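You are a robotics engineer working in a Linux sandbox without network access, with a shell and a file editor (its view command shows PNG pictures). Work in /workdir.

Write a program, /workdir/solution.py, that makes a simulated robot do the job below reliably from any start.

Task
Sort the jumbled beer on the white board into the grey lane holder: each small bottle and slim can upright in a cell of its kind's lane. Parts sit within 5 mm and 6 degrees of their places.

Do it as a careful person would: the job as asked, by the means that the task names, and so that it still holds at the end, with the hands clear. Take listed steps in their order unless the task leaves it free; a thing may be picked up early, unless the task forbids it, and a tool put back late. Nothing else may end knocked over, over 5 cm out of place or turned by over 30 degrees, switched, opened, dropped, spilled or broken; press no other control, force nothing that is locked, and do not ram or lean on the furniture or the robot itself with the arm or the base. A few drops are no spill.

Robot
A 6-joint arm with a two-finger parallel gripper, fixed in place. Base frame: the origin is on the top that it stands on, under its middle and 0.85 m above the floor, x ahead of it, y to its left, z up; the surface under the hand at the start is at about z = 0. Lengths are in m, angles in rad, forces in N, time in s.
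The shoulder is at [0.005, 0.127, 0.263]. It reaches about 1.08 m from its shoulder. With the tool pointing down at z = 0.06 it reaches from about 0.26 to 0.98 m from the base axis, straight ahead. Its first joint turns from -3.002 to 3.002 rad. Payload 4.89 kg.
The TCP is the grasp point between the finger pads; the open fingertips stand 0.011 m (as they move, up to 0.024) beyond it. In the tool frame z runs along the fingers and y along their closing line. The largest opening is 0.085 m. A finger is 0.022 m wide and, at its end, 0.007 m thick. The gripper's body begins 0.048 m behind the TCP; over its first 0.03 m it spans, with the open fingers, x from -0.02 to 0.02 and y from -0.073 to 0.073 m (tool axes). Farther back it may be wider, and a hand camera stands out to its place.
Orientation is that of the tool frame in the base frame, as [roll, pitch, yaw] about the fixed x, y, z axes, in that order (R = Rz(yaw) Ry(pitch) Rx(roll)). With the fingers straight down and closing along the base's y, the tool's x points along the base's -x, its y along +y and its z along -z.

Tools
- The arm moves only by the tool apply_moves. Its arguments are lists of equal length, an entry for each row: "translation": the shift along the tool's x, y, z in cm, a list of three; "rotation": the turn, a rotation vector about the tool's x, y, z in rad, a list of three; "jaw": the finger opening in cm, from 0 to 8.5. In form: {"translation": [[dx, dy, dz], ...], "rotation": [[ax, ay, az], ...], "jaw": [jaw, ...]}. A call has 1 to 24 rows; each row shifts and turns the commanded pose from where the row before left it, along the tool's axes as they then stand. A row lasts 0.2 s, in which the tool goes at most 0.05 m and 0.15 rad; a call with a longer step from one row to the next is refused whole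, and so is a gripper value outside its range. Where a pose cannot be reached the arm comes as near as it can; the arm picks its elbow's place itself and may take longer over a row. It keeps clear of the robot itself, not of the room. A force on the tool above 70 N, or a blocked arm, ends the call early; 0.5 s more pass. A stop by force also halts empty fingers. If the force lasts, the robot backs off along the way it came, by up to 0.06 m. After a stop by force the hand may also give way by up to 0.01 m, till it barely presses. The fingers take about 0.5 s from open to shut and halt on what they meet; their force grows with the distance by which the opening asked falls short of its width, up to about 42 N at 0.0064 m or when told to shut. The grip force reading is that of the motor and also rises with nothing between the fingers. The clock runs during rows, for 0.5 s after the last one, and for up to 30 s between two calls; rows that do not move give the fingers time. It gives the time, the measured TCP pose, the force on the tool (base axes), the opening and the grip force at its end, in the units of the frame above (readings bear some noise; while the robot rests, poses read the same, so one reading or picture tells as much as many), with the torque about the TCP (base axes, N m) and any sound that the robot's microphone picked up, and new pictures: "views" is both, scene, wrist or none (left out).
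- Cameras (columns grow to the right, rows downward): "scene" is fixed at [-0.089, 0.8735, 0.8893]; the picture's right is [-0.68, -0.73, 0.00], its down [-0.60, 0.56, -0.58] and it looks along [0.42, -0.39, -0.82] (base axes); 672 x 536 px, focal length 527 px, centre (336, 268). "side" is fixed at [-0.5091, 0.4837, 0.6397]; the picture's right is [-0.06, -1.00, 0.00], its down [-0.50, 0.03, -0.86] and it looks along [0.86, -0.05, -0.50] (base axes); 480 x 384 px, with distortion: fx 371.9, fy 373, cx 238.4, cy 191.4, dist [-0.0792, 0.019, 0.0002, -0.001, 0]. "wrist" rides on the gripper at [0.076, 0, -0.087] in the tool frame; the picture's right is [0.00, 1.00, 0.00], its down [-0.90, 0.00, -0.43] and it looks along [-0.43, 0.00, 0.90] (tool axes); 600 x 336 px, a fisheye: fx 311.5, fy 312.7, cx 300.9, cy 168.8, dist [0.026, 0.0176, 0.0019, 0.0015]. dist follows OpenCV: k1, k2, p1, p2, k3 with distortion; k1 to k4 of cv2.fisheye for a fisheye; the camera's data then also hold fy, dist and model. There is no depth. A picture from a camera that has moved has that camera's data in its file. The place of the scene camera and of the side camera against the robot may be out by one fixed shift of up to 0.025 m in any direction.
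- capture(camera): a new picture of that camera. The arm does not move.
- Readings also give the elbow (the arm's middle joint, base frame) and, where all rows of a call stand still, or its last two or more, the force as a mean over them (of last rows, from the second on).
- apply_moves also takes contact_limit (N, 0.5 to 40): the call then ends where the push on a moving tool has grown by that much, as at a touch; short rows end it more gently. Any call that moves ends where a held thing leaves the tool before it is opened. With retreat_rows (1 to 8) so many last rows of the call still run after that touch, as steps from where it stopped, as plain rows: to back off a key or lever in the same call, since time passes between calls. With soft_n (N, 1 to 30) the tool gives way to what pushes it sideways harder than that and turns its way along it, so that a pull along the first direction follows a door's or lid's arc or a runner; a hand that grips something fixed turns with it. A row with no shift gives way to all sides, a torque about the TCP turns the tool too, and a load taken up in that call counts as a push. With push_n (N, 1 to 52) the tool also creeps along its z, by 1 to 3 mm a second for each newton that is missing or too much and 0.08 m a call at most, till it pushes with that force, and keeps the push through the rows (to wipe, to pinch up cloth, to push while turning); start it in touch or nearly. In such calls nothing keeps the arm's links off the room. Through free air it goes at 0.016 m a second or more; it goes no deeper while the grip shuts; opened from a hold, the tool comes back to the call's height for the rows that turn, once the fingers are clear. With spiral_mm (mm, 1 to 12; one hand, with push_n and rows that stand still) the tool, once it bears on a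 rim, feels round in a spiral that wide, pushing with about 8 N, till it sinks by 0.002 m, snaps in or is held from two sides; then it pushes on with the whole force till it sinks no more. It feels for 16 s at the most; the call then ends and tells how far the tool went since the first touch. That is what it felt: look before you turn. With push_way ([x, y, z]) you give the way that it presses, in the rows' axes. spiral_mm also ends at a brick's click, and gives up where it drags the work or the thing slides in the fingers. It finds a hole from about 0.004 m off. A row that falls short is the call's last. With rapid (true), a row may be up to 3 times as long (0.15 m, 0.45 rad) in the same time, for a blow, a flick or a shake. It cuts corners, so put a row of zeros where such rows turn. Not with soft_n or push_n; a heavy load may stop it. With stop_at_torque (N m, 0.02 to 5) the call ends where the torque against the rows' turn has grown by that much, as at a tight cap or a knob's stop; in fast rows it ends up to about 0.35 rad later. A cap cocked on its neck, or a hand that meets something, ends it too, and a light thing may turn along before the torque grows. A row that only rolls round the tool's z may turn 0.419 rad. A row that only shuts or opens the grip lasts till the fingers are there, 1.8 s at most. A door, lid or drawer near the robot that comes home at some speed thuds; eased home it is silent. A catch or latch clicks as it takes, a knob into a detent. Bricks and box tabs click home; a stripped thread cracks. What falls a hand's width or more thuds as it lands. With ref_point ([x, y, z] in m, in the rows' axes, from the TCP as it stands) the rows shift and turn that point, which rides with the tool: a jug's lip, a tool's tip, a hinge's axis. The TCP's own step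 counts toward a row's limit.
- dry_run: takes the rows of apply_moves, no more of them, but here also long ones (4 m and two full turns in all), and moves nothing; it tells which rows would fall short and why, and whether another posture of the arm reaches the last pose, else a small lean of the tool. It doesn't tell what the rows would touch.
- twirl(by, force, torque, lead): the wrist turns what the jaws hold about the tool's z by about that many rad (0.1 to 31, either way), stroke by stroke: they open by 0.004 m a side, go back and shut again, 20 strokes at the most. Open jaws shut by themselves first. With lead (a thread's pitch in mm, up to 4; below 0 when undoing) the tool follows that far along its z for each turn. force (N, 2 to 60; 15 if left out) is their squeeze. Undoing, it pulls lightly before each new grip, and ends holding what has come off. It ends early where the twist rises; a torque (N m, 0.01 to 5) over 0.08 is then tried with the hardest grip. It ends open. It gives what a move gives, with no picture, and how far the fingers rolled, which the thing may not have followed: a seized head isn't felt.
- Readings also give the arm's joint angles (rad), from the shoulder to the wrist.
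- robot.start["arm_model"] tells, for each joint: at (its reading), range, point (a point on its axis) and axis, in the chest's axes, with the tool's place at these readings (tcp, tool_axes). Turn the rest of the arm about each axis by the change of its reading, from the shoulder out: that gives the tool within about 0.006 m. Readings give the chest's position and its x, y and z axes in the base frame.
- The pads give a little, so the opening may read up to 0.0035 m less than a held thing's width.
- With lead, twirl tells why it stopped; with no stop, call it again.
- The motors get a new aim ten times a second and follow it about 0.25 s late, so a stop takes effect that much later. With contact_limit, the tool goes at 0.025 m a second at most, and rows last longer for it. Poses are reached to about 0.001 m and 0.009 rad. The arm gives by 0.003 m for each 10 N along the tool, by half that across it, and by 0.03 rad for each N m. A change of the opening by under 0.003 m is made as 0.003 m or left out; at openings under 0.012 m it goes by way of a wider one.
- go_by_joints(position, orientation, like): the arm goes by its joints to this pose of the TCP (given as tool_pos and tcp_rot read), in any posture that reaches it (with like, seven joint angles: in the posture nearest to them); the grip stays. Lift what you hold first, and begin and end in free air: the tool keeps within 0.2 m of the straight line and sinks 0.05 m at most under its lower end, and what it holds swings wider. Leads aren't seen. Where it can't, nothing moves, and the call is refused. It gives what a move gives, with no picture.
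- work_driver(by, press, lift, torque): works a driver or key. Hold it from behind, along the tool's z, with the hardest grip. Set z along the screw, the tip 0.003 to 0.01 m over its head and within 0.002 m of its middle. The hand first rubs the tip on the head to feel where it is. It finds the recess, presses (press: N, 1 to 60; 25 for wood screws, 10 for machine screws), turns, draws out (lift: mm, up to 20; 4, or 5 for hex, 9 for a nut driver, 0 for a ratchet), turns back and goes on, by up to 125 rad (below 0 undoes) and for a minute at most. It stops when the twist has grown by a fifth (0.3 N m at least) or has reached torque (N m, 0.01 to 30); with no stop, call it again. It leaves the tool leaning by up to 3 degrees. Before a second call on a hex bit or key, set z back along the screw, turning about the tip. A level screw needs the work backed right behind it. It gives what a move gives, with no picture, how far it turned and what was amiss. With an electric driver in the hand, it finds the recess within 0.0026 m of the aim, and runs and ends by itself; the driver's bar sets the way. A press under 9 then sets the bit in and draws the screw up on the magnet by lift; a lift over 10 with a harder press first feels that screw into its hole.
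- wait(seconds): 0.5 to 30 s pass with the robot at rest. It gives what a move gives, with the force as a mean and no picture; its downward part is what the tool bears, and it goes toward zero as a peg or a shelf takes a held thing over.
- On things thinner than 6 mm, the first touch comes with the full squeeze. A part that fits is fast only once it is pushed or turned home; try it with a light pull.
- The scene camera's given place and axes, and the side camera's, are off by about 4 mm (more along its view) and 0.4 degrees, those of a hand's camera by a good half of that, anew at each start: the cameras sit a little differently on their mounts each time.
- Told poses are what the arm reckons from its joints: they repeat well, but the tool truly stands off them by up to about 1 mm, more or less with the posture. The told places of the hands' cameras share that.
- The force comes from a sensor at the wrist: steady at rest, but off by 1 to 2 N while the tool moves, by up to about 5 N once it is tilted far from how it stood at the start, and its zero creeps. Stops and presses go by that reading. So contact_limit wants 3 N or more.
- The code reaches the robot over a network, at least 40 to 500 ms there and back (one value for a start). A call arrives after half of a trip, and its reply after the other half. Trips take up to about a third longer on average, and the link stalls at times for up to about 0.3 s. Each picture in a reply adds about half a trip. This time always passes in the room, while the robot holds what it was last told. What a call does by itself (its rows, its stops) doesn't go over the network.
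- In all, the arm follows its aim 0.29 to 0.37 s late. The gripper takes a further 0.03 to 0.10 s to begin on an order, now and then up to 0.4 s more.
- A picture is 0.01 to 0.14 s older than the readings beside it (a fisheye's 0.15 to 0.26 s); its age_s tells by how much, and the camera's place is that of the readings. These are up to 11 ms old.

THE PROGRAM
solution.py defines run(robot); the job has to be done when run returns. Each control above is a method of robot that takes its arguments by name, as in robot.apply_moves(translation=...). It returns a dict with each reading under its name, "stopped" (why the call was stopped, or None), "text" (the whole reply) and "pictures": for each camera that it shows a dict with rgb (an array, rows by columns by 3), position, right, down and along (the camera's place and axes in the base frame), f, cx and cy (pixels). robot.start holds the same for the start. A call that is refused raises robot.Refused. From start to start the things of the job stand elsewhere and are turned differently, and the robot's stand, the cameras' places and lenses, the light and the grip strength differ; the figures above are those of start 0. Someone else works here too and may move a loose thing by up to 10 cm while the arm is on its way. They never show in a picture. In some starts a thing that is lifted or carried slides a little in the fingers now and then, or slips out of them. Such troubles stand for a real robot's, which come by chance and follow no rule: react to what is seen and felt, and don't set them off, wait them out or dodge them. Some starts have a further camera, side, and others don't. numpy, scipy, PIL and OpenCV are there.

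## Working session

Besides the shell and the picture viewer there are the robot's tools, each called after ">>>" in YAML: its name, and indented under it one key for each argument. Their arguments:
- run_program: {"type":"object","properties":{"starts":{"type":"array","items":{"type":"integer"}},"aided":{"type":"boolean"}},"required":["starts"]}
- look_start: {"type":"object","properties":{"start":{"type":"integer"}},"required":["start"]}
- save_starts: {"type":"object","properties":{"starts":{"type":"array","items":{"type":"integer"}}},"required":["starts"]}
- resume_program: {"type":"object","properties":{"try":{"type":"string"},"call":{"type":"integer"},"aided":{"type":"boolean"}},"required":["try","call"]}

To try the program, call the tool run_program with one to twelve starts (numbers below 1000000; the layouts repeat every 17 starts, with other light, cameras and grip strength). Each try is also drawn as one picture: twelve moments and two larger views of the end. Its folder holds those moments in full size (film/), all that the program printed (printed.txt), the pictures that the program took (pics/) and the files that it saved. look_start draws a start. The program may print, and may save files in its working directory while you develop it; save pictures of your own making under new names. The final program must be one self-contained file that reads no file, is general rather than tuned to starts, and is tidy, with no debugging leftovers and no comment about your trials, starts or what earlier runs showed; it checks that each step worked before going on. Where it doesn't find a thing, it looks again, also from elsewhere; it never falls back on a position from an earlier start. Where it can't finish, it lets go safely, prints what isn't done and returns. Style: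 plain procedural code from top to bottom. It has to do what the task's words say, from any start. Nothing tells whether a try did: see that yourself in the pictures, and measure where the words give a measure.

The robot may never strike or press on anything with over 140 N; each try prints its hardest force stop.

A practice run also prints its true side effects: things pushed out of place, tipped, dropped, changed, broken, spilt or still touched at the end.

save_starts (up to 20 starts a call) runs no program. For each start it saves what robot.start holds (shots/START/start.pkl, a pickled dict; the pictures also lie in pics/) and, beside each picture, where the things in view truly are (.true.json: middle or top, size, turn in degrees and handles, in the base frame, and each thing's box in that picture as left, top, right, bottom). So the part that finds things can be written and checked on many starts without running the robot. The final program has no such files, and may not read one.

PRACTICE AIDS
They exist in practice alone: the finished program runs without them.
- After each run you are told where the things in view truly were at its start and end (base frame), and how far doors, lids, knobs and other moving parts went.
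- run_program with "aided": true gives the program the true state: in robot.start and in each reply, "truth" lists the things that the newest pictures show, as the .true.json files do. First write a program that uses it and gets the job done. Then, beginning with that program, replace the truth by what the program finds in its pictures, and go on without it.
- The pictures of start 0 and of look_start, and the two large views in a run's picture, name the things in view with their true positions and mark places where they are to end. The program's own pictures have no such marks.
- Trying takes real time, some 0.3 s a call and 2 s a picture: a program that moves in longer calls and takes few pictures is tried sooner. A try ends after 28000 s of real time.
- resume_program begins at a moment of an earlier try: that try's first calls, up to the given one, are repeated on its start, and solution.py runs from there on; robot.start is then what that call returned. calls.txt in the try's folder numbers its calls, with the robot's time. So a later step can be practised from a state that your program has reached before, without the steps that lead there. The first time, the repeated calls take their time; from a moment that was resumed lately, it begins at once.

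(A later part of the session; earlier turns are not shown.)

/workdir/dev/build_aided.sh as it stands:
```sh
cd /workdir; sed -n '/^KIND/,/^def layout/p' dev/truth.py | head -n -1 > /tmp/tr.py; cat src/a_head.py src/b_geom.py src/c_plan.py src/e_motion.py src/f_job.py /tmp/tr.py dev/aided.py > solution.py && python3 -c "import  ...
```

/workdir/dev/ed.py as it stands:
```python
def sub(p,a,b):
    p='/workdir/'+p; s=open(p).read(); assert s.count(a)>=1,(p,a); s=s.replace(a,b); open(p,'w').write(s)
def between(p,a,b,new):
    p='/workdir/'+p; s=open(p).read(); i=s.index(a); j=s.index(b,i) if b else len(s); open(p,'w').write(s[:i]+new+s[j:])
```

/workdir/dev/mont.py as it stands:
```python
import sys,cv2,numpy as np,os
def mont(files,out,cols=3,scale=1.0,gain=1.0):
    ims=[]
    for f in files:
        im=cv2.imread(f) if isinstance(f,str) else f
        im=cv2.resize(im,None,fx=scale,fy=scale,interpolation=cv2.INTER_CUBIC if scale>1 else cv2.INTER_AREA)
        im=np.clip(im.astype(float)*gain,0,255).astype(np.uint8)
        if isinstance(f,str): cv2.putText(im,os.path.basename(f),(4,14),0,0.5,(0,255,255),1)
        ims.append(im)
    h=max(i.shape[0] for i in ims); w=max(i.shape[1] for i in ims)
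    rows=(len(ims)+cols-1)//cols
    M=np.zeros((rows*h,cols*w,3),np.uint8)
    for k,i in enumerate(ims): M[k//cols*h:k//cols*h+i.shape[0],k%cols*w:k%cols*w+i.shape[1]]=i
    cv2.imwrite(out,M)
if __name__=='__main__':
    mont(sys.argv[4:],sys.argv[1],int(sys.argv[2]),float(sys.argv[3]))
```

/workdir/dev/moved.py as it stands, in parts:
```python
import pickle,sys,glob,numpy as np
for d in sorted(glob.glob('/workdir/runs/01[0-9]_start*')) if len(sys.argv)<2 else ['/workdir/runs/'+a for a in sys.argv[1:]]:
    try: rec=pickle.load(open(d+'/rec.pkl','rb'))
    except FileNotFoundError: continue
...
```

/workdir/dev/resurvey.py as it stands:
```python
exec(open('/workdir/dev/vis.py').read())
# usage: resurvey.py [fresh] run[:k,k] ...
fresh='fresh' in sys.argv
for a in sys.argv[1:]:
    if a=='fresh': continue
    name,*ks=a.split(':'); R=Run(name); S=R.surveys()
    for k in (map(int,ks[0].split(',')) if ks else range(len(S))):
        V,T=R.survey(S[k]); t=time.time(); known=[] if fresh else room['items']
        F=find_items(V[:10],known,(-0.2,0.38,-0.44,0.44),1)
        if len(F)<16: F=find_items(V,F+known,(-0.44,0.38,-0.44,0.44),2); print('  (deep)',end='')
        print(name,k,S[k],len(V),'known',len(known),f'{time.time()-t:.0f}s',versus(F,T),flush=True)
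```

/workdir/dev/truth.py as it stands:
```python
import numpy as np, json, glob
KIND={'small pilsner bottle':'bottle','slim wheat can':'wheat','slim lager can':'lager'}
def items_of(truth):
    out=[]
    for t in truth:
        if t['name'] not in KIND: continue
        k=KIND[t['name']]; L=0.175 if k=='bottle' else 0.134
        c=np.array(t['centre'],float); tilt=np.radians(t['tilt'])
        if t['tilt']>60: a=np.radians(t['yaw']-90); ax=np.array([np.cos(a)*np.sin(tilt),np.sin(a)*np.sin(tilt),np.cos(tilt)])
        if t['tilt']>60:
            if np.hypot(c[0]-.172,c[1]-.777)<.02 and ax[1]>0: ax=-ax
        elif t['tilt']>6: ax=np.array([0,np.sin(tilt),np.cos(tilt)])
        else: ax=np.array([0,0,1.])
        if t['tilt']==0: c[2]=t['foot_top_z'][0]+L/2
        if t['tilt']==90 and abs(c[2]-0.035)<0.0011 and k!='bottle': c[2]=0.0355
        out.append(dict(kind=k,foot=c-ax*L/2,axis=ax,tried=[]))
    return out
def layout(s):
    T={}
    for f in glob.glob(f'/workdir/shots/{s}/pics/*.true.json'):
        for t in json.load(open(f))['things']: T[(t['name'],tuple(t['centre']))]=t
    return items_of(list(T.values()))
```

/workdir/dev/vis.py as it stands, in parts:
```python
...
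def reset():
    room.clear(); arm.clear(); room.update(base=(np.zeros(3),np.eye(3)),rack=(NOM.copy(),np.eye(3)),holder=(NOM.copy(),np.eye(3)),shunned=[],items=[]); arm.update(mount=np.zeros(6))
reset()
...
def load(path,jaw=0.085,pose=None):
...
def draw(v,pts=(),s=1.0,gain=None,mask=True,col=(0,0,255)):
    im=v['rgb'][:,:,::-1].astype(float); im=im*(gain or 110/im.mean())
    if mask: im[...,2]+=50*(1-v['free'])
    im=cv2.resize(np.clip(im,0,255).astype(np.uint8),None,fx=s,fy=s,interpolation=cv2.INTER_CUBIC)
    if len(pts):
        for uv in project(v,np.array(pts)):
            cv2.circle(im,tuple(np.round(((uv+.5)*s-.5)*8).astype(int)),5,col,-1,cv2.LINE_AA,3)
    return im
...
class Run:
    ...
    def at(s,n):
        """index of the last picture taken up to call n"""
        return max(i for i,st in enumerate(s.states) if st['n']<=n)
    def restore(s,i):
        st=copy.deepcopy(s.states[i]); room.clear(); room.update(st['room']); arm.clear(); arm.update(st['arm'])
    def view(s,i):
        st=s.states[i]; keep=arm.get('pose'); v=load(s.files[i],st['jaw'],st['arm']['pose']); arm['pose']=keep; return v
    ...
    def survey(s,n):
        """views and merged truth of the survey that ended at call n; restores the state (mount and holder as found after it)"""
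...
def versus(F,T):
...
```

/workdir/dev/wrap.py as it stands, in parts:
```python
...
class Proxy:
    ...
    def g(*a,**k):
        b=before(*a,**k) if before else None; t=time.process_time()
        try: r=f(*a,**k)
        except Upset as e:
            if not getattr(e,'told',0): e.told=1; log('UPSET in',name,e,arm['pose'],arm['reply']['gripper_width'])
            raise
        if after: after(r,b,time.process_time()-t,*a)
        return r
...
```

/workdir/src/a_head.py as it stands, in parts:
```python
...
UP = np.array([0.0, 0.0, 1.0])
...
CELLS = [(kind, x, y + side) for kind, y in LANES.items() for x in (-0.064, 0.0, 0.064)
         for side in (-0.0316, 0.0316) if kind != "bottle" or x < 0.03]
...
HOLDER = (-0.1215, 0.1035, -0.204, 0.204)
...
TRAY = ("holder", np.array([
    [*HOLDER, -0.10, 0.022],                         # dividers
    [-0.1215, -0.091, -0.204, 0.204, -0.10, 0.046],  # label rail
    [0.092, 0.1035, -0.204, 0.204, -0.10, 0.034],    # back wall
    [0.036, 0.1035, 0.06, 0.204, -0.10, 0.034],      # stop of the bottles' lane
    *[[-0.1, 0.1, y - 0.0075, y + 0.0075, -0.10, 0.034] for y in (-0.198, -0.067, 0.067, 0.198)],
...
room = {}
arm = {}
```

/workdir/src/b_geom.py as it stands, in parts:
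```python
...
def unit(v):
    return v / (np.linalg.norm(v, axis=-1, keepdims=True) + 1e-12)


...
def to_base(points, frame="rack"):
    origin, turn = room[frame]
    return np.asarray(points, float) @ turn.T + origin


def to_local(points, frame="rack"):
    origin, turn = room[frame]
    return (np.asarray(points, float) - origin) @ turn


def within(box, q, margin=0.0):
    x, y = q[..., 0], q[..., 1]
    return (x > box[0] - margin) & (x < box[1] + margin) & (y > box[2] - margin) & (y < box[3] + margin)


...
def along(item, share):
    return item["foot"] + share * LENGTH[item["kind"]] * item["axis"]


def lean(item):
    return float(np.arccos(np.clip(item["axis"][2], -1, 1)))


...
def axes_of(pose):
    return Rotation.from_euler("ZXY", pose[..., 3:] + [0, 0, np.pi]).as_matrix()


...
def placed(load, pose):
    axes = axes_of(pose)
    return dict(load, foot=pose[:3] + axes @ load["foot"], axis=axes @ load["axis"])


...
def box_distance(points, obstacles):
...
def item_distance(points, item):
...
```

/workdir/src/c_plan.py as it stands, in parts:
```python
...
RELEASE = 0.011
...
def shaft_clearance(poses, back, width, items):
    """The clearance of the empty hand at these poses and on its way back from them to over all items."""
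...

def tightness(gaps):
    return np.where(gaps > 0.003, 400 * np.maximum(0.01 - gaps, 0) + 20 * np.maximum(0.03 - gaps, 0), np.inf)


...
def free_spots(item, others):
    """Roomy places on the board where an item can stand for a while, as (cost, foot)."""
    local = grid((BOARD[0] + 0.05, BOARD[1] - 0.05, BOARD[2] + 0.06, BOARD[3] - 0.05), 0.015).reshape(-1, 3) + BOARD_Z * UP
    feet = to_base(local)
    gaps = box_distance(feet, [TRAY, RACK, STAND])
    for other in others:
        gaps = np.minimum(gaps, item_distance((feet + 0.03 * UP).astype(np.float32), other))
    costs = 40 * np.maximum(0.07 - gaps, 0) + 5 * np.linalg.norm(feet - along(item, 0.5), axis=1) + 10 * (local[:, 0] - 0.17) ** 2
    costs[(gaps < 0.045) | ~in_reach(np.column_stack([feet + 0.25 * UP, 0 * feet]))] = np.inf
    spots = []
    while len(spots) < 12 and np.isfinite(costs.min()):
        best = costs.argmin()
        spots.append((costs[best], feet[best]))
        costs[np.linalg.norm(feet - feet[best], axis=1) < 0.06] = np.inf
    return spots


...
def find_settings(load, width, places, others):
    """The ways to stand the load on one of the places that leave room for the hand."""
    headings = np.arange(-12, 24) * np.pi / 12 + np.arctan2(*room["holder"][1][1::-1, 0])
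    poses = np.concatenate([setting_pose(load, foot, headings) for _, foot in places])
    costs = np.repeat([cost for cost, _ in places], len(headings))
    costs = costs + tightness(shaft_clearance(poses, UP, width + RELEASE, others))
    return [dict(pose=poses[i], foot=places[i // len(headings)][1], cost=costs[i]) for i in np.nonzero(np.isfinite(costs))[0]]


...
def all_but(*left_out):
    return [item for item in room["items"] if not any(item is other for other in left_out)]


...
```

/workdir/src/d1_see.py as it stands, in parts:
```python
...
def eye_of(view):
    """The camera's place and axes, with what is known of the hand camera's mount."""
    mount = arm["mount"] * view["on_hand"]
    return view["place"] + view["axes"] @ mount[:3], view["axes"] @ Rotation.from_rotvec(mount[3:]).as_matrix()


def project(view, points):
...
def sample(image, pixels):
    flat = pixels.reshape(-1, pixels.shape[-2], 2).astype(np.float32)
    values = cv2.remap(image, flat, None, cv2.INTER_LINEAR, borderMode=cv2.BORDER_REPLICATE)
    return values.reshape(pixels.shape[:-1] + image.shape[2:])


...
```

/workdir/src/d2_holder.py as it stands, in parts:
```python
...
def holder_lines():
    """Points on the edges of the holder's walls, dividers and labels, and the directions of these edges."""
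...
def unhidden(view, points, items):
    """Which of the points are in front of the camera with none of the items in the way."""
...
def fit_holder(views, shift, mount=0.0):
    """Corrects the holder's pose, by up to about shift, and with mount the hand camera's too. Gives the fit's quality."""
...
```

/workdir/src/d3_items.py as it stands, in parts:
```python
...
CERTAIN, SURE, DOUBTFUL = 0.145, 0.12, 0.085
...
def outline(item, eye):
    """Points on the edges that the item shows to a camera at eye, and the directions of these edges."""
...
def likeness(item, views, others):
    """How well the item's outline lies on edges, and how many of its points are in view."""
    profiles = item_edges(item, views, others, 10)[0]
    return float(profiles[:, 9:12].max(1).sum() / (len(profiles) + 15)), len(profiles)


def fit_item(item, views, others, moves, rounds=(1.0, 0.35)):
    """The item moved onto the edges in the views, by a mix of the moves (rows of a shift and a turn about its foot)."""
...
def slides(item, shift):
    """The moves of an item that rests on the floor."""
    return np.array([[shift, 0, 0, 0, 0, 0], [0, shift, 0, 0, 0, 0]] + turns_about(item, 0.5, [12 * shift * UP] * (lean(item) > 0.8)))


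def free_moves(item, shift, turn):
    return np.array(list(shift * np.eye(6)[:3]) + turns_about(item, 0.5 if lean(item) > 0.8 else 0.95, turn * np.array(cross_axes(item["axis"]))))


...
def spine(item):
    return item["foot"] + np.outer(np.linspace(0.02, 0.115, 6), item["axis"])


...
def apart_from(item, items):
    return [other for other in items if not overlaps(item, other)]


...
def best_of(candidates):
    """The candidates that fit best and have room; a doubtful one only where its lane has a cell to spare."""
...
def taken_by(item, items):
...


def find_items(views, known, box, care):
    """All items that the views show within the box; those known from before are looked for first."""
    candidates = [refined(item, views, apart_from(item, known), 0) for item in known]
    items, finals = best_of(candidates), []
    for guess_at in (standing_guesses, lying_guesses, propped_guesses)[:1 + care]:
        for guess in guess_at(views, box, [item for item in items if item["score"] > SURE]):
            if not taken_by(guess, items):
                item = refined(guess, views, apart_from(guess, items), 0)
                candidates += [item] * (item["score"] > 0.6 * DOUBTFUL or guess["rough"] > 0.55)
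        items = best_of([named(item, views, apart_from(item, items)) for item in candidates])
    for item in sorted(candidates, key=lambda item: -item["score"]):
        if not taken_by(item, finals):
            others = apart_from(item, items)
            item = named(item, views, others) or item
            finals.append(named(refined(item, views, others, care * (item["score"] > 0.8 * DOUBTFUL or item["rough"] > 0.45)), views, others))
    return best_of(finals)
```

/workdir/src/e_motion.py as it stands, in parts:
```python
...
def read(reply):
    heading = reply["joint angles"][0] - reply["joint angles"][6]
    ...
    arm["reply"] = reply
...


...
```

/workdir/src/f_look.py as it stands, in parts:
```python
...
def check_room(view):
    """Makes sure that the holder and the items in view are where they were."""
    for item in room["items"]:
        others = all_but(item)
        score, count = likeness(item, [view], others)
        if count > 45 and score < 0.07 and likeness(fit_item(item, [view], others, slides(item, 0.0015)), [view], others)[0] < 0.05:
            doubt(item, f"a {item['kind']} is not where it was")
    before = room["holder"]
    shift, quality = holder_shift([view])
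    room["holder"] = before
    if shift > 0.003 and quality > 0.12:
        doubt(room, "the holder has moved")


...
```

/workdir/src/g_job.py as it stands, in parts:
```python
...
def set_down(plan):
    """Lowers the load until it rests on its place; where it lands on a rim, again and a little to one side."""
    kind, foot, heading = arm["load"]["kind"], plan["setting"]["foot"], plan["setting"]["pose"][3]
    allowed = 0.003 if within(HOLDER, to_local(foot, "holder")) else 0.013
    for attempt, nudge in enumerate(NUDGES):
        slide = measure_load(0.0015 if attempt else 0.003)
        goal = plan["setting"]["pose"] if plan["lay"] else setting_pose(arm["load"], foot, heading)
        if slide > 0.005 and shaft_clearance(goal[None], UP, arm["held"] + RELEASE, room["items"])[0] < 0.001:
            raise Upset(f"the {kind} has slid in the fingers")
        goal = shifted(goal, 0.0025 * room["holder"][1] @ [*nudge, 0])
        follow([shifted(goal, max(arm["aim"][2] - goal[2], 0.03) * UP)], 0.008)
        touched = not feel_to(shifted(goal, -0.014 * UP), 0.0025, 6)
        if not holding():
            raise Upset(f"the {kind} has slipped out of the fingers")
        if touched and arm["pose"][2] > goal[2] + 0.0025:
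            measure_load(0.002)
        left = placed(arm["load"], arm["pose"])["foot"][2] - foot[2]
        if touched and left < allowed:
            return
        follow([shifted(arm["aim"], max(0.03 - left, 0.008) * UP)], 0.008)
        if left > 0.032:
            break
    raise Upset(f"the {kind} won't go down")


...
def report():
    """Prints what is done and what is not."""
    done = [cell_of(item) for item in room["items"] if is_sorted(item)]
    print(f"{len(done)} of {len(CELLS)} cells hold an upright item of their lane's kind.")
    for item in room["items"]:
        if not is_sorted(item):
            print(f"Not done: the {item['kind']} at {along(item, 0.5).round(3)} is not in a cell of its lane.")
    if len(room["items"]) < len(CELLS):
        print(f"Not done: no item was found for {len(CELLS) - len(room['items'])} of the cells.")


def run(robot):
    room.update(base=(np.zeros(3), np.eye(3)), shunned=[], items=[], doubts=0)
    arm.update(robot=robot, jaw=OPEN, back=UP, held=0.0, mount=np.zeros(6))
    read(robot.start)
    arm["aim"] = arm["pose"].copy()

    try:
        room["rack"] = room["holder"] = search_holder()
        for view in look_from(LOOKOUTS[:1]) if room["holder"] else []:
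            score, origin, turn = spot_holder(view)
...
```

View /tmp/a.png

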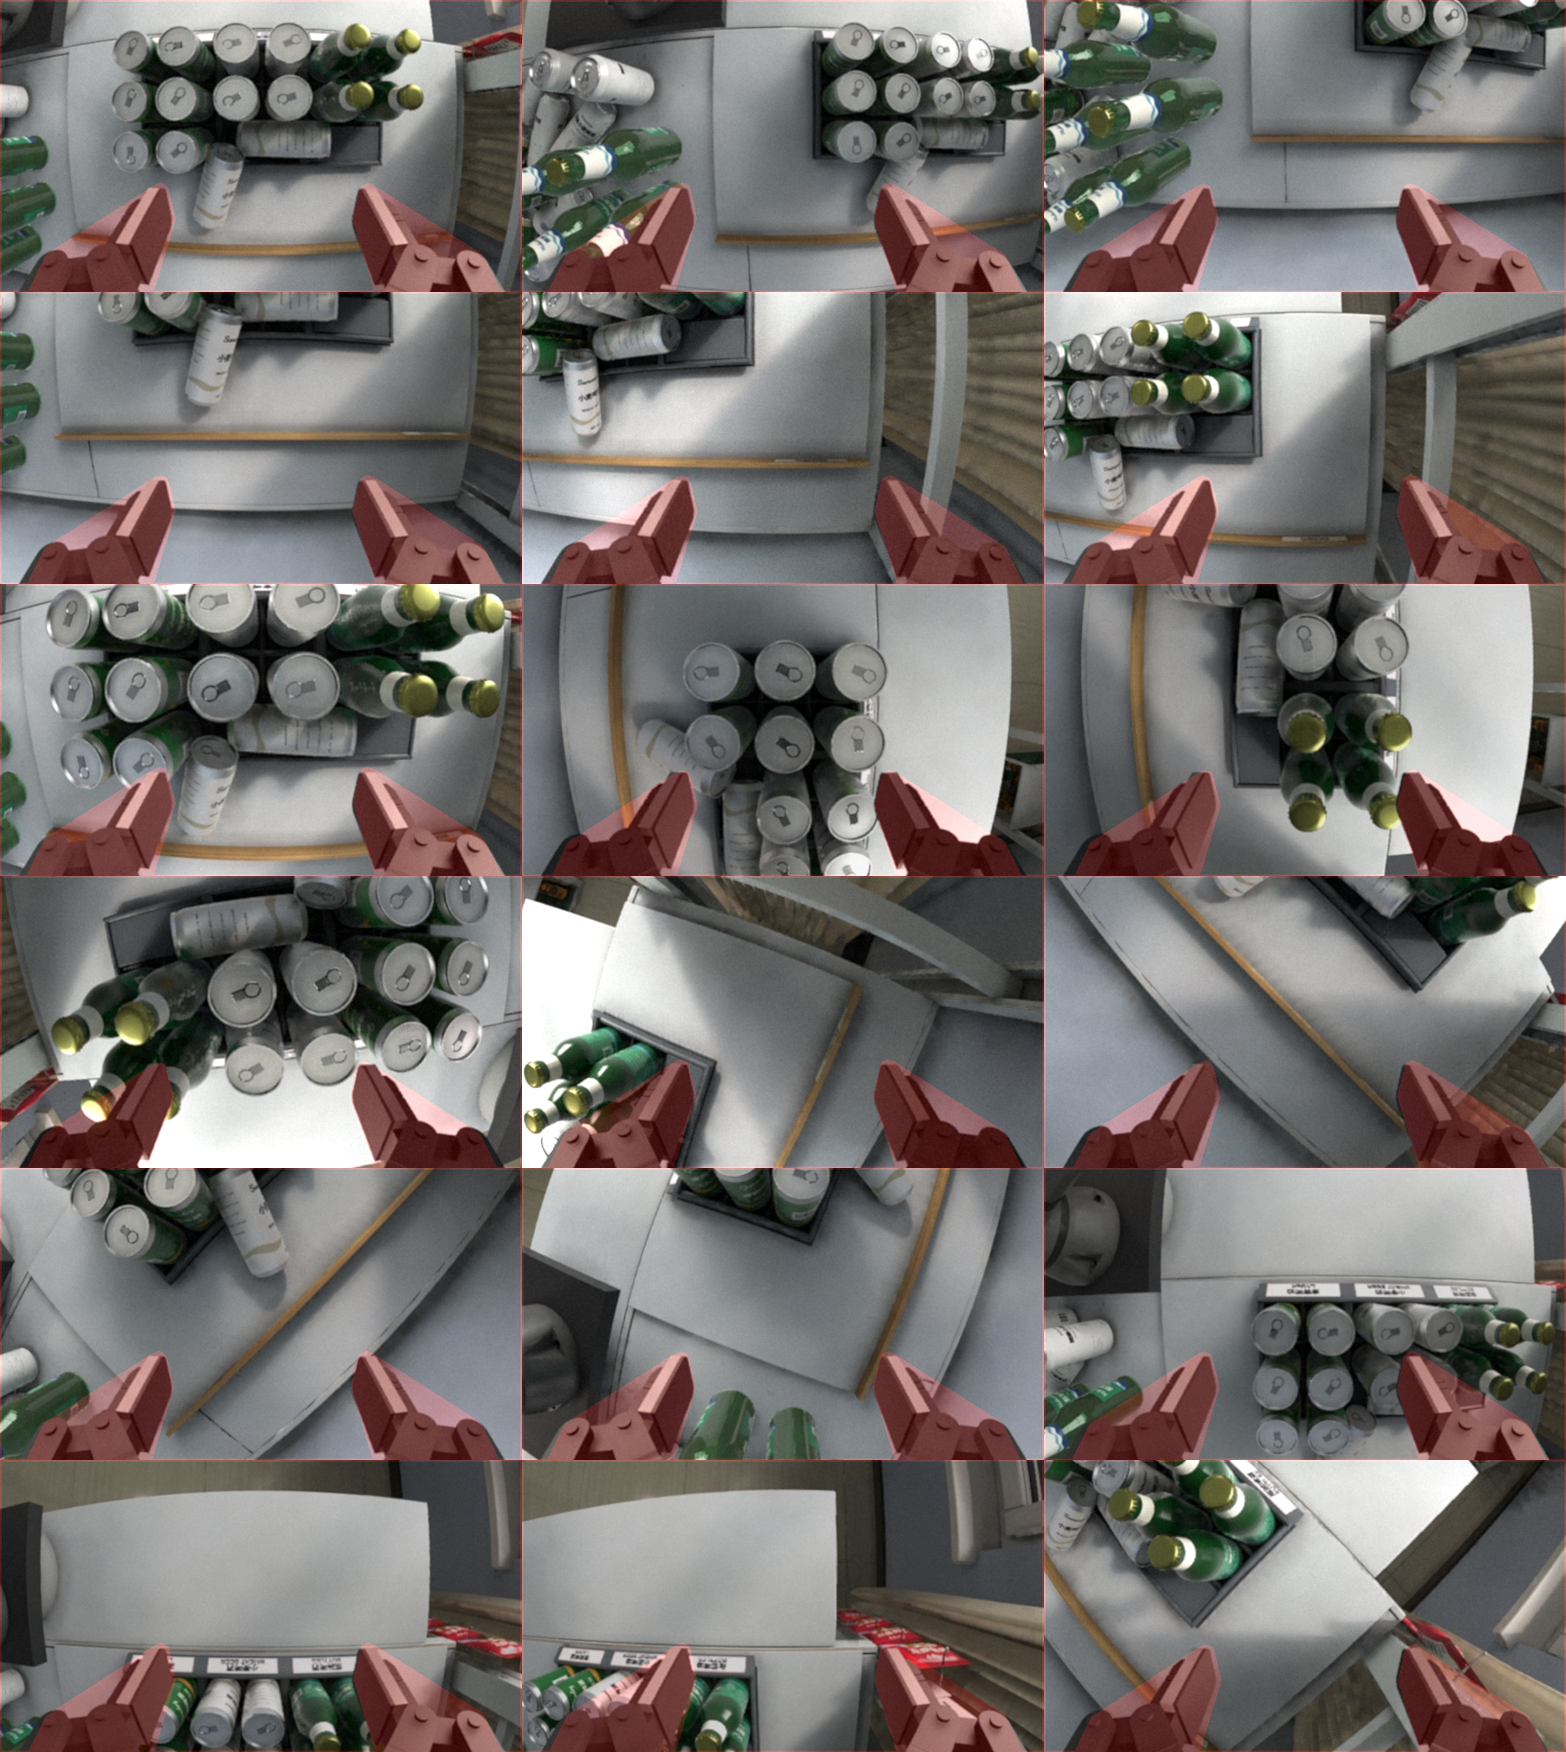

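```bash
cd /workdir && cat > /tmp/g7.py <<'E'
exec(open('/workdir/dev/vis.py').read())
R=Run('012_start40'); V,T=R.survey(619); c=np.array([0.392, 0.405, 0.056])
def d(i): return '%s %s ax %s sc %.3f rough %.2f'%(i['kind'],along(i,.5),i['axis'].round(2),i.get('score',0),i.get('rough',0))
rf=refined
def refined(g,v,o,care):
    r=rf(g,v,o,care)
    if np.linalg.norm(along(g,.5)-c)<.05: print(' care',care,d(g),'=>',d(r))
    return r
nm=named
def named(i,v,o):
    r=nm(i,v,o)
    if np.linalg.norm(along(i,.5)-c)<.05 and r is None: print(' rejected',d(i))
    return r
known=room['items']
F=find_items(V[:10],known,(-0.2,0.38,-0.44,0.44),1); print(versus(F,T))
F=find_items(V,F+known,(-0.44,0.38,-0.44,0.44),2); print(versus(F,T))
t=np.radians(69)
for a in (41,221):
    ax=np.array([np.cos(np.radians(a))*np.sin(t),np.sin(np.radians(a))*np.sin(t),np.cos(t)]) 
for a in range(130,190,10):
    ax=np.array([np.cos(np.radians(a))*np.sin(t),np.sin(np.radians(a))*np.sin(t),np.cos(t)]); it=dict(kind='wheat',foot=c-.067*ax,axis=ax)
    f=fit_item(it,V,F,free_moves(it,.005,.1),(1,.5,.2)); print(a,d(f),likeness(f,V,F),box_distance(spine(f),[TRAY]).min())
E
python3 /tmp/g7.py
```

```text
 care 0 wheat [0.4014 0.4024 0.036 ] ax [-0.92  0.38  0.  ] sc 0.000 rough 0.35 => wheat [0.3981 0.4028 0.036 ] ax [-0.93  0.38  0.  ] sc 0.052 rough 0.35
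 care 0 wheat [0.3981 0.4028 0.036 ] ax [-0.93  0.38  0.  ] sc 0.052 rough 0.35 => wheat [0.3893 0.4002 0.036 ] ax [-0.97  0.25  0.  ] sc 0.060 rough 0.35
n 15/16 err med 2.0 max 3.6 minscore 0.140
    MISSED slim wheat can [0.392, 0.405, 0.056] tilt 69
    OFF slim wheat can->wheat [0.316, 0.508, 0.054] tilt 79->80 d [ 2.0429 -1.8195  2.3198] sc 0.184
 care 0 wheat [0.4014 0.4024 0.036 ] ax [-0.92  0.38  0.  ] sc 0.000 rough 0.38 => wheat [0.3969 0.4028 0.036 ] ax [-0.94  0.35  0.  ] sc 0.053 rough 0.38
 care 0 wheat [0.3834 0.4084 0.07  ] ax [-0.97  0.26  0.  ] sc 0.000 rough 0.37 => wheat [0.3969 0.404  0.07  ] ax [-0.95  0.3   0.  ] sc 0.055 rough 0.37
 care 0 wheat [0.3674 0.4165 0.07  ] ax [-0.92  0.38  0.  ] sc 0.000 rough 0.32 => wheat [0.3663 0.4138 0.07  ] ax [-0.95  0.31  0.  ] sc 0.046 rough 0.32
 care 0 wheat [0.3969 0.404  0.07  ] ax [-0.95  0.3   0.  ] sc 0.055 rough 0.37 => wheat [0.3965 0.4035 0.07  ] ax [-0.95  0.32  0.  ] sc 0.054 rough 0.37
 care 0 wheat [0.3969 0.4028 0.036 ] ax [-0.94  0.35  0.  ] sc 0.053 rough 0.38 => wheat [0.389  0.4032 0.036 ] ax [-0.95  0.31  0.  ] sc 0.053 rough 0.38
n 15/16 err med 1.9 max 3.6 minscore 0.154
    MISSED slim wheat can [0.392, 0.405, 0.056] tilt 69
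    OFF slim wheat can->wheat [0.316, 0.508, 0.054] tilt 79->80 d [ 2.0333 -1.8827  2.3198] sc 0.180
130 wheat [0.3929 0.4039 0.0564] ax [-0.87  0.31  0.37] sc 0.000 rough 0.00 (0.15476429061896393, 1222) 0.031887867
140 wheat [0.3929 0.4039 0.0564] ax [-0.87  0.31  0.37] sc 0.000 rough 0.00 (0.1548060856530855, 1223) 0.03190316
150 wheat [0.3929 0.4039 0.0564] ax [-0.87  0.31  0.37] sc 0.000 rough 0.00 (0.15480120013045187, 1223) 0.03190237
160 wheat [0.3929 0.4039 0.0564] ax [-0.87  0.31  0.37] sc 0.000 rough 0.00 (0.15481624151662787, 1223) 0.031901564
170 wheat [0.3929 0.4039 0.0564] ax [-0.87  0.31  0.37] sc 0.000 rough 0.00 (0.15481435624891607, 1223) 0.031901624
180 wheat [0.3929 0.4039 0.0564] ax [-0.87  0.31  0.37] sc 0.000 rough 0.00 (0.15483825902946546, 1223) 0.03190193
```

```bash
cd /workdir && cat > /tmp/g8.py <<'E'
import pickle,sys,glob,numpy as np,json,re
sys.path.insert(0,'/workdir/dev')
from truth import *
for d in sorted(glob.glob('/workdir/runs/01[0-9]_start*')):
    try: rec=pickle.load(open(d+'/rec.pkl','rb'))
    except FileNotFoundError: continue
    s=int(d.split('start')[-1]); T0={}
    for f in glob.glob(f'/workdir/shots/{s%17}/pics/*.true.json'):
        for t in json.load(open(f))['things']: T0[(t['name'],tuple(t['centre']))]=t
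    names=set(); out={}
    for r in rec[:36]:
        for t in r['reply'].get('truth') or []:
            names.add(t['name'])
            if not any(k[0]==t['name'] and np.linalg.norm(np.subtract(k[1],t['centre']))<.004 for k in T0): out.setdefault((t['name'],tuple(t['centre'])),r['n'])
    print(d.split('/')[-1],out)
print(names)
E
python3 /tmp/g8.py | cut -c1-400; ls runs/012_start40; head -5 runs/012_start40/calls.txt
```

```text
010_start0 {}
010_start10 {}
010_start3 {}
010_start7 {}
011_start10 {}
011_start18 {}
011_start19 {}
011_start21 {}
011_start25 {}
011_start29 {}
012_start30 {}
012_start31 {}
012_start32 {}
012_start33 {}
012_start39 {}
012_start40 {}
012_start43 {}
012_start46 {}
{'slim wheat can', 'slim lager can', 'small pilsner bottle'}
calls.txt
film
film.png
log.txt
pics
printed.txt
rec.pkl
solution.py
states.pkl
1 7.8 s dry_run
2 10.3 s apply_moves
3 10.7 s capture
4 18.9 s dry_run
5 20.6 s apply_moves
```

```bash
cd /workdir && grep -n "rings = " src/b_geom.py && cat > /tmp/e3.py <<'E'
import sys; sys.path.insert(0,'/workdir/dev')
from ed import *
sub('src/c_plan.py','''def tightness(gaps):
    return np.where(gaps > 0.003, 400 * np.maximum(0.01 - gaps, 0) + 20 * np.maximum(0.03 - gaps, 0), np.inf)
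''','''def tightness(gaps, least=0.003):
    return np.where(gaps > least, 400 * np.maximum(0.01 - gaps, 0) + 20 * np.maximum(0.03 - gaps, 0) + 10 * (gaps < 0.003), np.inf)
''')
sub('src/c_plan.py','''tightness(shaft_clearance(poses, UP, width + RELEASE, others))
    return [dict(pose''','''tightness(shaft_clearance(poses, UP, width + RELEASE, others), 0.0)
    return [dict(pose''')
between('src/d3_items.py','def find_items(',None,'''def find_items(views, known, box, care):
    """All items that the views show within the box; those known from before are looked for first."""
    candidates = [refined(item, views, apart_from(item, known), 0) for item in known]
    items, finals = best_of(candidates), []
    for guess_at in (standing_guesses, lying_guesses, propped_guesses)[:1 + care]:
        for guess in guess_at(views, box, [item for item in items if item["score"] > SURE]):
            if not taken_by(guess, items):
                item = refined(guess, views, apart_from(guess, items), 0)
                candidates += [item] * (item["score"] > 0.6 * DOUBTFUL / care or guess["rough"] > 0.55)
        items = best_of([named(item, views, apart_from(item, items)) for item in candidates])
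    for item in sorted(candidates, key=lambda item: -item["score"]):
        if not taken_by(item, finals) and sum(final["score"] > CERTAIN for final in best_of(finals)) < len(CELLS):
            others = apart_from(item, items)
            item = named(item, views, others) or item
            worth = care > 1 or item["score"] > 0.8 * DOUBTFUL or item["rough"] > 0.45
            finals.append(named(refined(item, views, others, care * worth), views, others))
    return best_of(finals)
''')
E
python3 /tmp/e3.py; (OMP_NUM_THREADS=1 timeout 570 python3 dev/resurvey.py 012_start40:3,4 > /tmp/o1.txt 2>&1 & OMP_NUM_THREADS=1 timeout 570 python3 dev/resurvey.py 010_start10:1,2 > /tmp/o2.txt 2>&1; wait; cat /tmp/o1.txt /tmp/o2.txt); grep SURVEY runs/010_start10/log.txt | cut -c1-50
```

```text
217:    rings = [end[:2] + radius * ring for end in (start, goal) for radius in (0.02, 0.04)]
  (deep)012_start40 3 619 18 known 15 57s n 16/16 err med 1.9 max 3.6 minscore 0.154
    OFF slim wheat can->wheat [0.316, 0.508, 0.054] tilt 79->80 d [ 2.0333 -1.8827  2.3198] sc 0.180
012_start40 4 734 10 known 15 16s n 16/16 err med 2.2 max 3.8 minscore 0.131
    OFF slim wheat can->wheat [0.417, 0.34, 0.047] tilt 78->79 d [ 2.2364 -1.9319  2.4235] sc 0.149
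    OFF slim wheat can->wheat [0.316, 0.508, 0.054] tilt 79->80 d [ 1.6898 -2.2817  2.3198] sc 0.209
010_start10 1 121 10 known 15 13s n 16/16 err med 0.9 max 1.9 minscore 0.132
010_start10 2 406 10 known 15 19s n 16/16 err med 0.6 max 1.6 minscore 0.133
62.7 #33 SURVEY 16 sorted 0 holder [0.2614 0.4752]
276.1 #121 SURVEY 16 sorted 1 holder [0.2614 0.475
965.0 #406 SURVEY 16 sorted 8 holder [0.2614 0.475
1147.5 #487 SURVEY 16 sorted 9 holder [0.2614 0.47
1460.2 #624 SURVEY 16 sorted 12 holder [0.2614 0.4
1542.7 #661 SURVEY 16 sorted 12 holder [0.2614 0.4
1970.0 #850 SURVEY 16 sorted 11 holder [0.2614 0.4
2087.9 #904 SURVEY 16 sorted 10 holder [0.2614 0.4
2178.9 #945 SURVEY 16 sorted 10 holder [0.2614 0.4
2268.5 #986 SURVEY 16 sorted 10 holder [0.2614 0.4
2359.4 #1027 SURVEY 16 sorted 10 holder [0.2614 0.
2449.4 #1068 SURVEY 16 sorted 10 holder [0.2614 0.
2541.9 #1109 SURVEY 16 sorted 10 holder [0.2614 0.
2633.5 #1150 SURVEY 16 sorted 10 holder [0.2614 0.
2725.8 #1191 SURVEY 16 sorted 10 holder [0.2614 0.
2818.9 #1232 SURVEY 16 sorted 10 holder [0.2614 0.
3010.1 #1326 SURVEY 16 sorted 13 holder [0.2614 0.
```

```bash
cd /workdir && cat > /tmp/g9.py <<'E'
exec(open('/workdir/dev/vis.py').read())
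ims=[]
for name in ('012_start30','012_start31','012_start40','011_start10','012_start39','012_start46','011_start19'):
    R=Run(name)
    for l in R.log:
        if 'UPSET in check_room' in l:
            n=int(l.split()[1][1:]); i=R.at(n); R.restore(i); v=R.view(i); pts=[]
            if 'holder' in l:
                before=room['holder']; f=[]
                for shift in (1e-5,.002,.008):
                    room['holder']=before; q=fit_holder([v],shift); f.append((round(q,3),((room['holder'][0]-before[0])*1e3).round(1)[:2],round(room['holder'][1][1,0]-before[1][1,0],4)))
                P=to_base(holder_lines()[0],'holder'); pts=P[unhidden(v,P,room['items'])]
                print(name,n,'holder',f,(sample(v['free'],project(v,pts))>0).sum())
            else:
                for it in room['items']:
                    o=all_but(it) if 0 else [x for x in room['items'] if x is not it]
                    s,c=likeness(it,[v],o)
                    if c>45 and s<.07:
                        print(name,n,it['kind'],along(it,.5),round(lean(it),1),round(s,3),c,'dist %.2f'%np.linalg.norm(along(it,.5)-v['place'])); pts=outline(it,eye_of(v)[0])[0]
            ims.append(draw(v,pts,0.87))
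ims+=[0*ims[0]]*(9-len(ims))
cv2.imwrite('/tmp/a.png',np.vstack([np.hstack(ims[k:k+3]) for k in range(0,9,3)]))
E
python3 /tmp/g9.py
```

```text
012_start30 310 wheat [0.5463 0.763  0.067 ] 0.0 0.038 71 dist 0.54
012_start31 264 wheat [0.3011 0.8206 0.036 ] 1.6 0.038 91 dist 0.38
012_start40 271 wheat [0.3038 0.8185 0.036 ] 1.6 0.027 55 dist 0.43
011_start10 77 wheat [0.4424 0.735  0.076 ] 0.0 0.046 84 dist 0.54
012_start39 347 holder [(0.089, array([ 0., -0.]), np.float64(0.0)), (0.135, array([ 3.5, -0.9]), np.float64(-0.0017)), (0.133, array([ 3.6, -1. ]), np.float64(-0.0024))] 203
012_start39 523 holder [(0.052, array([ 0., -0.]), np.float64(-0.0)), (0.124, array([ 4.1, -0.7]), np.float64(-0.0054)), (0.123, array([ 4.1, -0.7]), np.float64(-0.0059))] 148
012_start46 329 holder [(0.082, array([ 0., -0.]), np.float64(0.0)), (0.134, array([ 2.6, -0.5]), np.float64(0.004)), (0.133, array([ 2.6, -0.5]), np.float64(0.0038))] 425
011_start19 368 holder [(0.075, array([ 0., -0.]), np.float64(0.0)), (0.143, array([ 3.8, -1.3]), np.float64(-0.0016)), (0.142, array([ 3.8, -1.4]), np.float64(-0.0017))] 178
```

View /tmp/a.png

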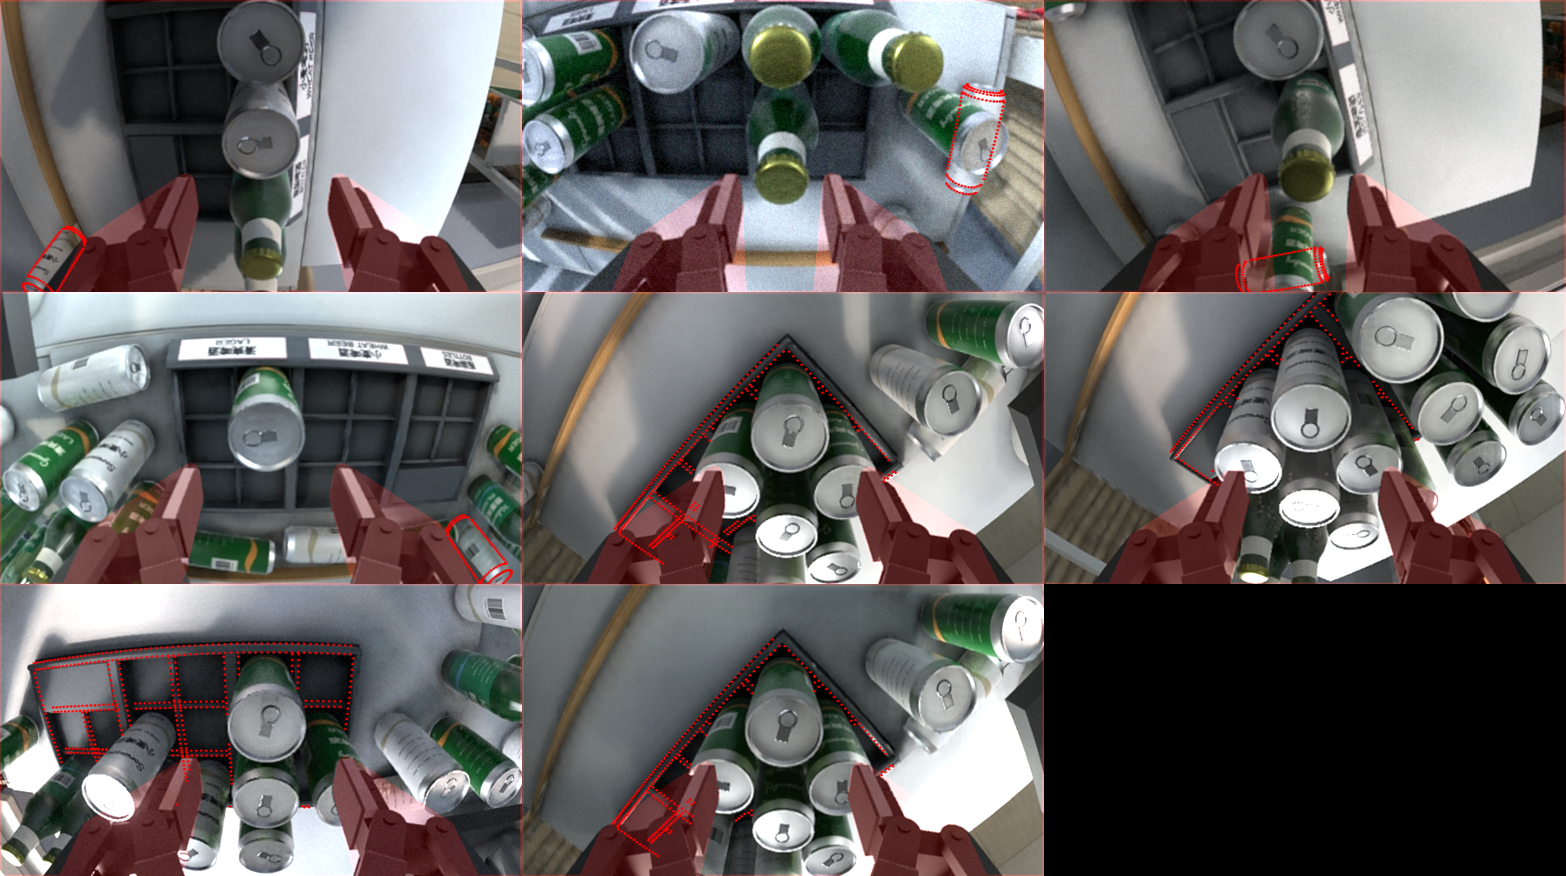

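```bash
cd /workdir && cat > /tmp/e4.py <<'E'
import sys; sys.path.insert(0,'/workdir/dev')
from ed import *
sub('src/f_look.py','''        score, count = likeness(item, [view], others)
        if count > 45 and score < 0.07 and likeness(fit_item(item, [view], others, slides(item, 0.0015)), [view], others)[0] < 0.05:
''','''        score, count = likeness(item, [view], others)
        plain = count > 45 and np.linalg.norm(along(item, 0.5) - view["place"]) < 0.36
        if plain and score < 0.07 and likeness(fit_item(item, [view], others, slides(item, 0.0015)), [view], others)[0] < 0.05:
''')
sub('src/f_look.py','if shift > 0.003 and quality > 0.12:','if shift > 0.006 and quality > 0.12:')
sub('src/c_plan.py','''    for other in others:
        gaps = np.minimum(gaps, item_distance((feet + 0.03 * UP).astype(np.float32), other))
''','''    for other in others:
        gaps = np.minimum(gaps, item_distance((feet + 0.03 * UP).astype(np.float32), other))
    for foot in room["blocked"]:
        gaps = np.minimum(gaps, np.linalg.norm(feet - foot, axis=1) - 0.08)
''')
sub('src/g_job.py','''        if left > 0.032:
            break
''','''        if left > 0.032:
            break
    room["blocked"] += [foot] * (not in_cell)
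''')
sub('src/g_job.py','''    allowed = 0.003 if within(HOLDER, to_local(foot, "holder")) else 0.013
''','''    in_cell = within(HOLDER, to_local(foot, "holder"))
''')
sub('src/g_job.py','left < allowed','left < (0.003 if in_cell else 0.013)')
sub('src/g_job.py','shunned=[], items=[]','shunned=[], blocked=[], items=[]')
sub('src/f_look.py','''    for item in room["items"]:
        same = ''','''    if len(room["items"]) >= len(CELLS):
        room["blocked"] = []
    for item in room["items"]:
        same = ''')
sub('dev/vis.py','shunned=[],items=[]','shunned=[],blocked=[],items=[]')
sub('dev/vis.py',"room.update(st['room']);","room.update(st['room']); room.setdefault('blocked',[]);")
E
python3 /tmp/e4.py; cat > /tmp/g10.py <<'E'
exec(open('/workdir/dev/vis.py').read())
R=Run('012_start40'); ims=[]
for n in (631,633,645,669):
    i=R.at(n); R.restore(i); v=R.view(i); it=placed(arm['seen'],arm['pose'])
    closing=axes_of(arm['pose'])[:,1]; tcp=arm['pose'][:3]; out=[]; best=None
    for a in np.arange(-1.2,1.21,.2):
        Rm=Rotation.from_rotvec(a*closing); g=dict(it,foot=tcp+Rm.apply(it['foot']-tcp),axis=Rm.apply(it['axis']))
        across=unit(np.cross(closing,g['axis']))
        moves=np.array([[*0.005*g['axis'],0,0,0],[*.004*across,0,0,0],[*.0005*closing,0,0,0],[*np.cross(.08*closing,g['foot']-tcp),*.08*closing]])
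        f=fit_item(g,[v],room['items'],moves,(1,.3)); s=likeness(f,[v],room['items'])[0]; out.append('%.1f:%.3f(%d)'%(a,s,np.degrees(lean(f))))
        if best is None or s>best[0]: best=(s,f)
    print(n,'same %.3f'%likeness(it,[v],room['items'])[0],*out)
    ims.append(draw(v,outline(best[1],eye_of(v)[0])[0],1.0))
cv2.imwrite('/tmp/a.png',np.vstack([np.hstack(ims[k:k+2]) for k in (0,2)]))
E
python3 /tmp/g10.py
```

```text
631 same 0.210 -1.2:0.021(62) -1.0:0.128(55) -0.8:0.068(46) -0.6:0.069(34) -0.4:0.071(25) -0.2:0.219(0) -0.0:0.219(0) 0.2:0.196(3) 0.4:0.036(19) 0.6:0.006(35) 0.8:0.010(45) 1.0:0.004(54) 1.2:0.014(69)
633 same -0.015 -1.2:0.096(69) -1.0:0.111(56) -0.8:0.128(48) -0.6:0.134(35) -0.4:0.122(23) -0.2:0.052(16) -0.0:0.037(5) 0.2:0.029(12) 0.4:0.029(12) 0.6:-0.011(35) 0.8:-0.020(46) 1.0:-0.005(56) 1.2:-0.006(70)
645 same 0.018 -1.2:0.072(69) -1.0:0.146(55) -0.8:0.126(46) -0.6:0.118(34) -0.4:0.121(24) -0.2:0.120(21) -0.0:0.088(0) 0.2:0.073(3) 0.4:0.037(15) 0.6:0.003(30) 0.8:-0.036(46) 1.0:-0.026(57) 1.2:-0.005(71)
669 same 0.004 -1.2:0.047(72) -1.0:0.186(54) -0.8:0.101(46) -0.6:0.108(33) -0.4:0.099(22) -0.2:0.143(19) -0.0:0.040(6) 0.2:0.032(10) 0.4:0.027(18) 0.6:-0.008(34) 0.8:-0.020(46) 1.0:-0.017(56) 1.2:-0.005(70)
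```

View /tmp/a.png

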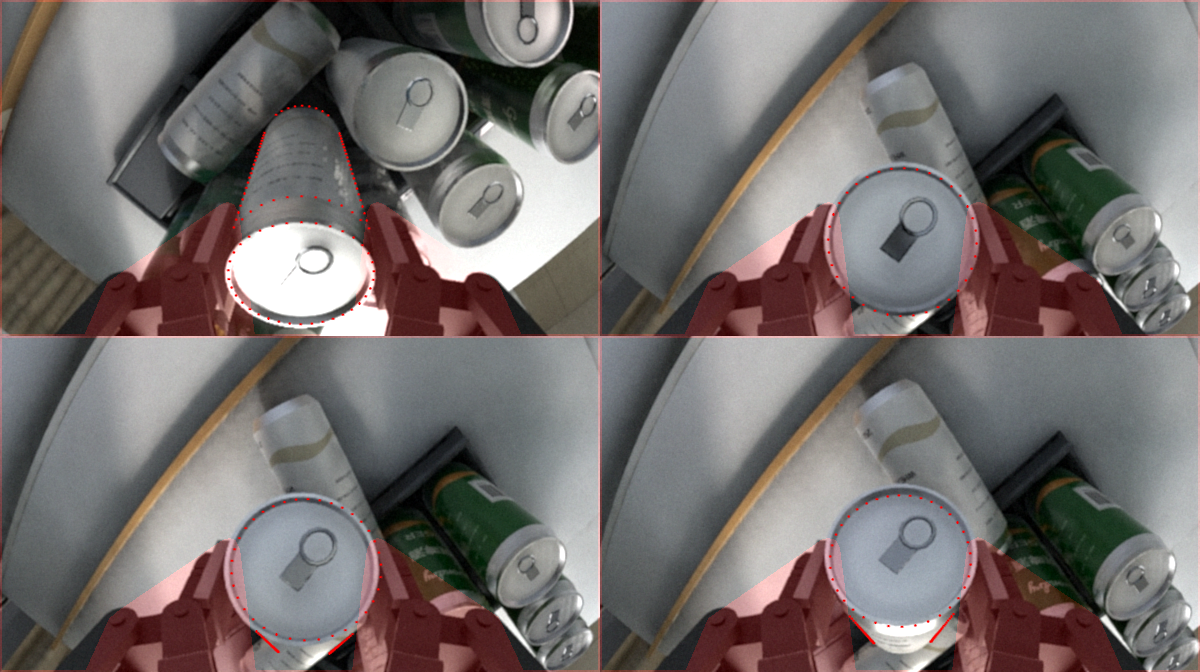

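```bash
cd /workdir && cat > /tmp/g11.py <<'E'
exec(open('/workdir/dev/vis.py').read())
for name in sys.argv[1:]:
    R=Run(name); S=[]
    for l in R.log:
        if '  load ' in l:
            n=int(l.split()[1][1:]); i=R.at(n)
            if i+1>=len(R.states): continue
            R.restore(i); v=R.view(i); it=placed(R.states[i+1]['arm']['seen'] if R.states[i+1]['arm']['held'] else arm['seen'],arm['pose'])
            s,c=likeness(it,[v],room['items']); S.append((round(s,3),c,n,it['kind'],round(arm['seen']['axis'][2],2)))
    S.sort(); print(name,len(S),'med',S[len(S)//2][0],S[:5])
E
OMP_NUM_THREADS=1 python3 /tmp/g11.py 012_start30 012_start31 012_start32 012_start33 012_start39 012_start43 012_start46 > /tmp/o1.txt & OMP_NUM_THREADS=1 python3 /tmp/g11.py 012_start40 011_start10 011_start18 011_start19 011_start21 011_start25 011_start29 > /tmp/o2.txt; wait; cat /tmp/o1.txt /tmp/o2.txt | sed 's/np.float64//g'
```

```text
012_start30 44 med 0.17 [(0.012, 54, 222, 'lager', (-0.1)), (0.069, 57, 90, 'lager', (-0.48)), (0.07, 44, 405, 'wheat', (-0.67)), (0.07, 54, 160, 'lager', (-0.1)), (0.075, 44, 50, 'wheat', (-0.66))]
012_start31 46 med 0.134 [(0.017, 54, 200, 'lager', (-0.11)), (0.027, 44, 92, 'wheat', (-0.65)), (0.045, 44, 52, 'lager', (-0.66)), (0.05, 44, 441, 'wheat', (-0.65)), (0.065, 46, 348, 'wheat', (-0.48))]
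012_start32 50 med 0.169 [(0.053, 44, 93, 'wheat', (-0.67)), (0.061, 53, 199, 'lager', (-0.11)), (0.076, 43, 387, 'wheat', (-0.66)), (0.106, 42, 390, 'wheat', (-0.66)), (0.109, 42, 303, 'wheat', (-0.5))]
012_start33 45 med 0.157 [(0.024, 54, 202, 'lager', (-0.11)), (0.035, 46, 97, 'lager', (-0.66)), (0.036, 38, 350, 'wheat', (-0.47)), (0.046, 44, 138, 'wheat', (-0.66)), (0.069, 58, 53, 'lager', (-0.67))]
012_start39 44 med 0.178 [(0.024, 55, 201, 'lager', (-0.1)), (0.043, 45, 302, 'wheat', (-0.49)), (0.048, 44, 94, 'wheat', (-0.67)), (0.048, 69, 135, 'lager', (-0.25)), (0.072, 46, 54, 'lager', (-0.67))]
012_start43 45 med 0.159 [(0.078, 54, 199, 'lager', (-0.11)), (0.081, 69, 133, 'lager', (-0.48)), (0.086, 109, 423, 'bottle', (-0.94)), (0.088, 110, 426, 'bottle', (-0.94)), (0.117, 44, 338, 'wheat', (-0.66))]
012_start46 46 med 0.162 [(0.003, 55, 201, 'lager', (-0.1)), (0.07, 55, 136, 'lager', (-0.48)), (0.117, 45, 284, 'wheat', (-0.51)), (0.119, 45, 50, 'wheat', (-0.66)), (0.122, 70, 157, 'lager', (-1.0))]
012_start40 82 med 0.136 [(-0.027, 74, 636, 'wheat', (-1.0)), (-0.015, 75, 633, 'wheat', (-1.0)), (-0.008, 74, 640, 'wheat', (-1.0)), (-0.008, 76, 638, 'wheat', (-1.0)), (-0.003, 82, 693, 'wheat', (-1.0))]
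011_start10 53 med 0.147 [(0.066, 45, 128, 'lager', (-0.67)), (0.076, 60, 53, 'lager', (-0.67)), (0.096, 29, 546, 'bottle', (-0.76)), (0.099, 30, 541, 'bottle', (-0.76)), (0.1, 29, 531, 'bottle', (-0.76))]
011_start18 45 med 0.159 [(0.025, 53, 198, 'lager', (-0.1)), (0.046, 44, 282, 'wheat', (-0.5)), (0.054, 44, 93, 'wheat', (-0.66)), (0.063, 46, 53, 'lager', (-0.67)), (0.073, 44, 367, 'wheat', (-0.67))]
011_start19 45 med 0.166 [(0.013, 44, 137, 'wheat', (-0.66)), (0.053, 44, 442, 'wheat', (-0.67)), (0.053, 120, 239, 'bottle', (-0.98)), (0.057, 44, 323, 'wheat', (-0.5)), (0.094, 55, 199, 'lager', (-0.1))]
011_start21 45 med 0.15 [(0.023, 44, 138, 'wheat', (-0.66)), (0.035, 44, 457, 'wheat', (-0.66)), (0.102, 44, 451, 'wheat', (-0.66)), (0.103, 55, 242, 'lager', (-0.1)), (0.105, 44, 368, 'wheat', (-0.49))]
011_start25 44 med 0.192 [(0.03, 53, 201, 'lager', (-0.1)), (0.043, 44, 95, 'wheat', (-0.66)), (0.069, 44, 305, 'wheat', (-0.5)), (0.077, 44, 387, 'wheat', (-0.67)), (0.123, 60, 136, 'lager', (-0.48))]
011_start29 115 med 0.114 [(0.018, 53, 202, 'lager', (-0.1)), (0.045, 44, 370, 'wheat', (-0.67)), (0.05, 58, 95, 'lager', (-0.68)), (0.059, 44, 138, 'wheat', (-0.49)), (0.063, 44, 364, 'wheat', (-0.67))]
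```

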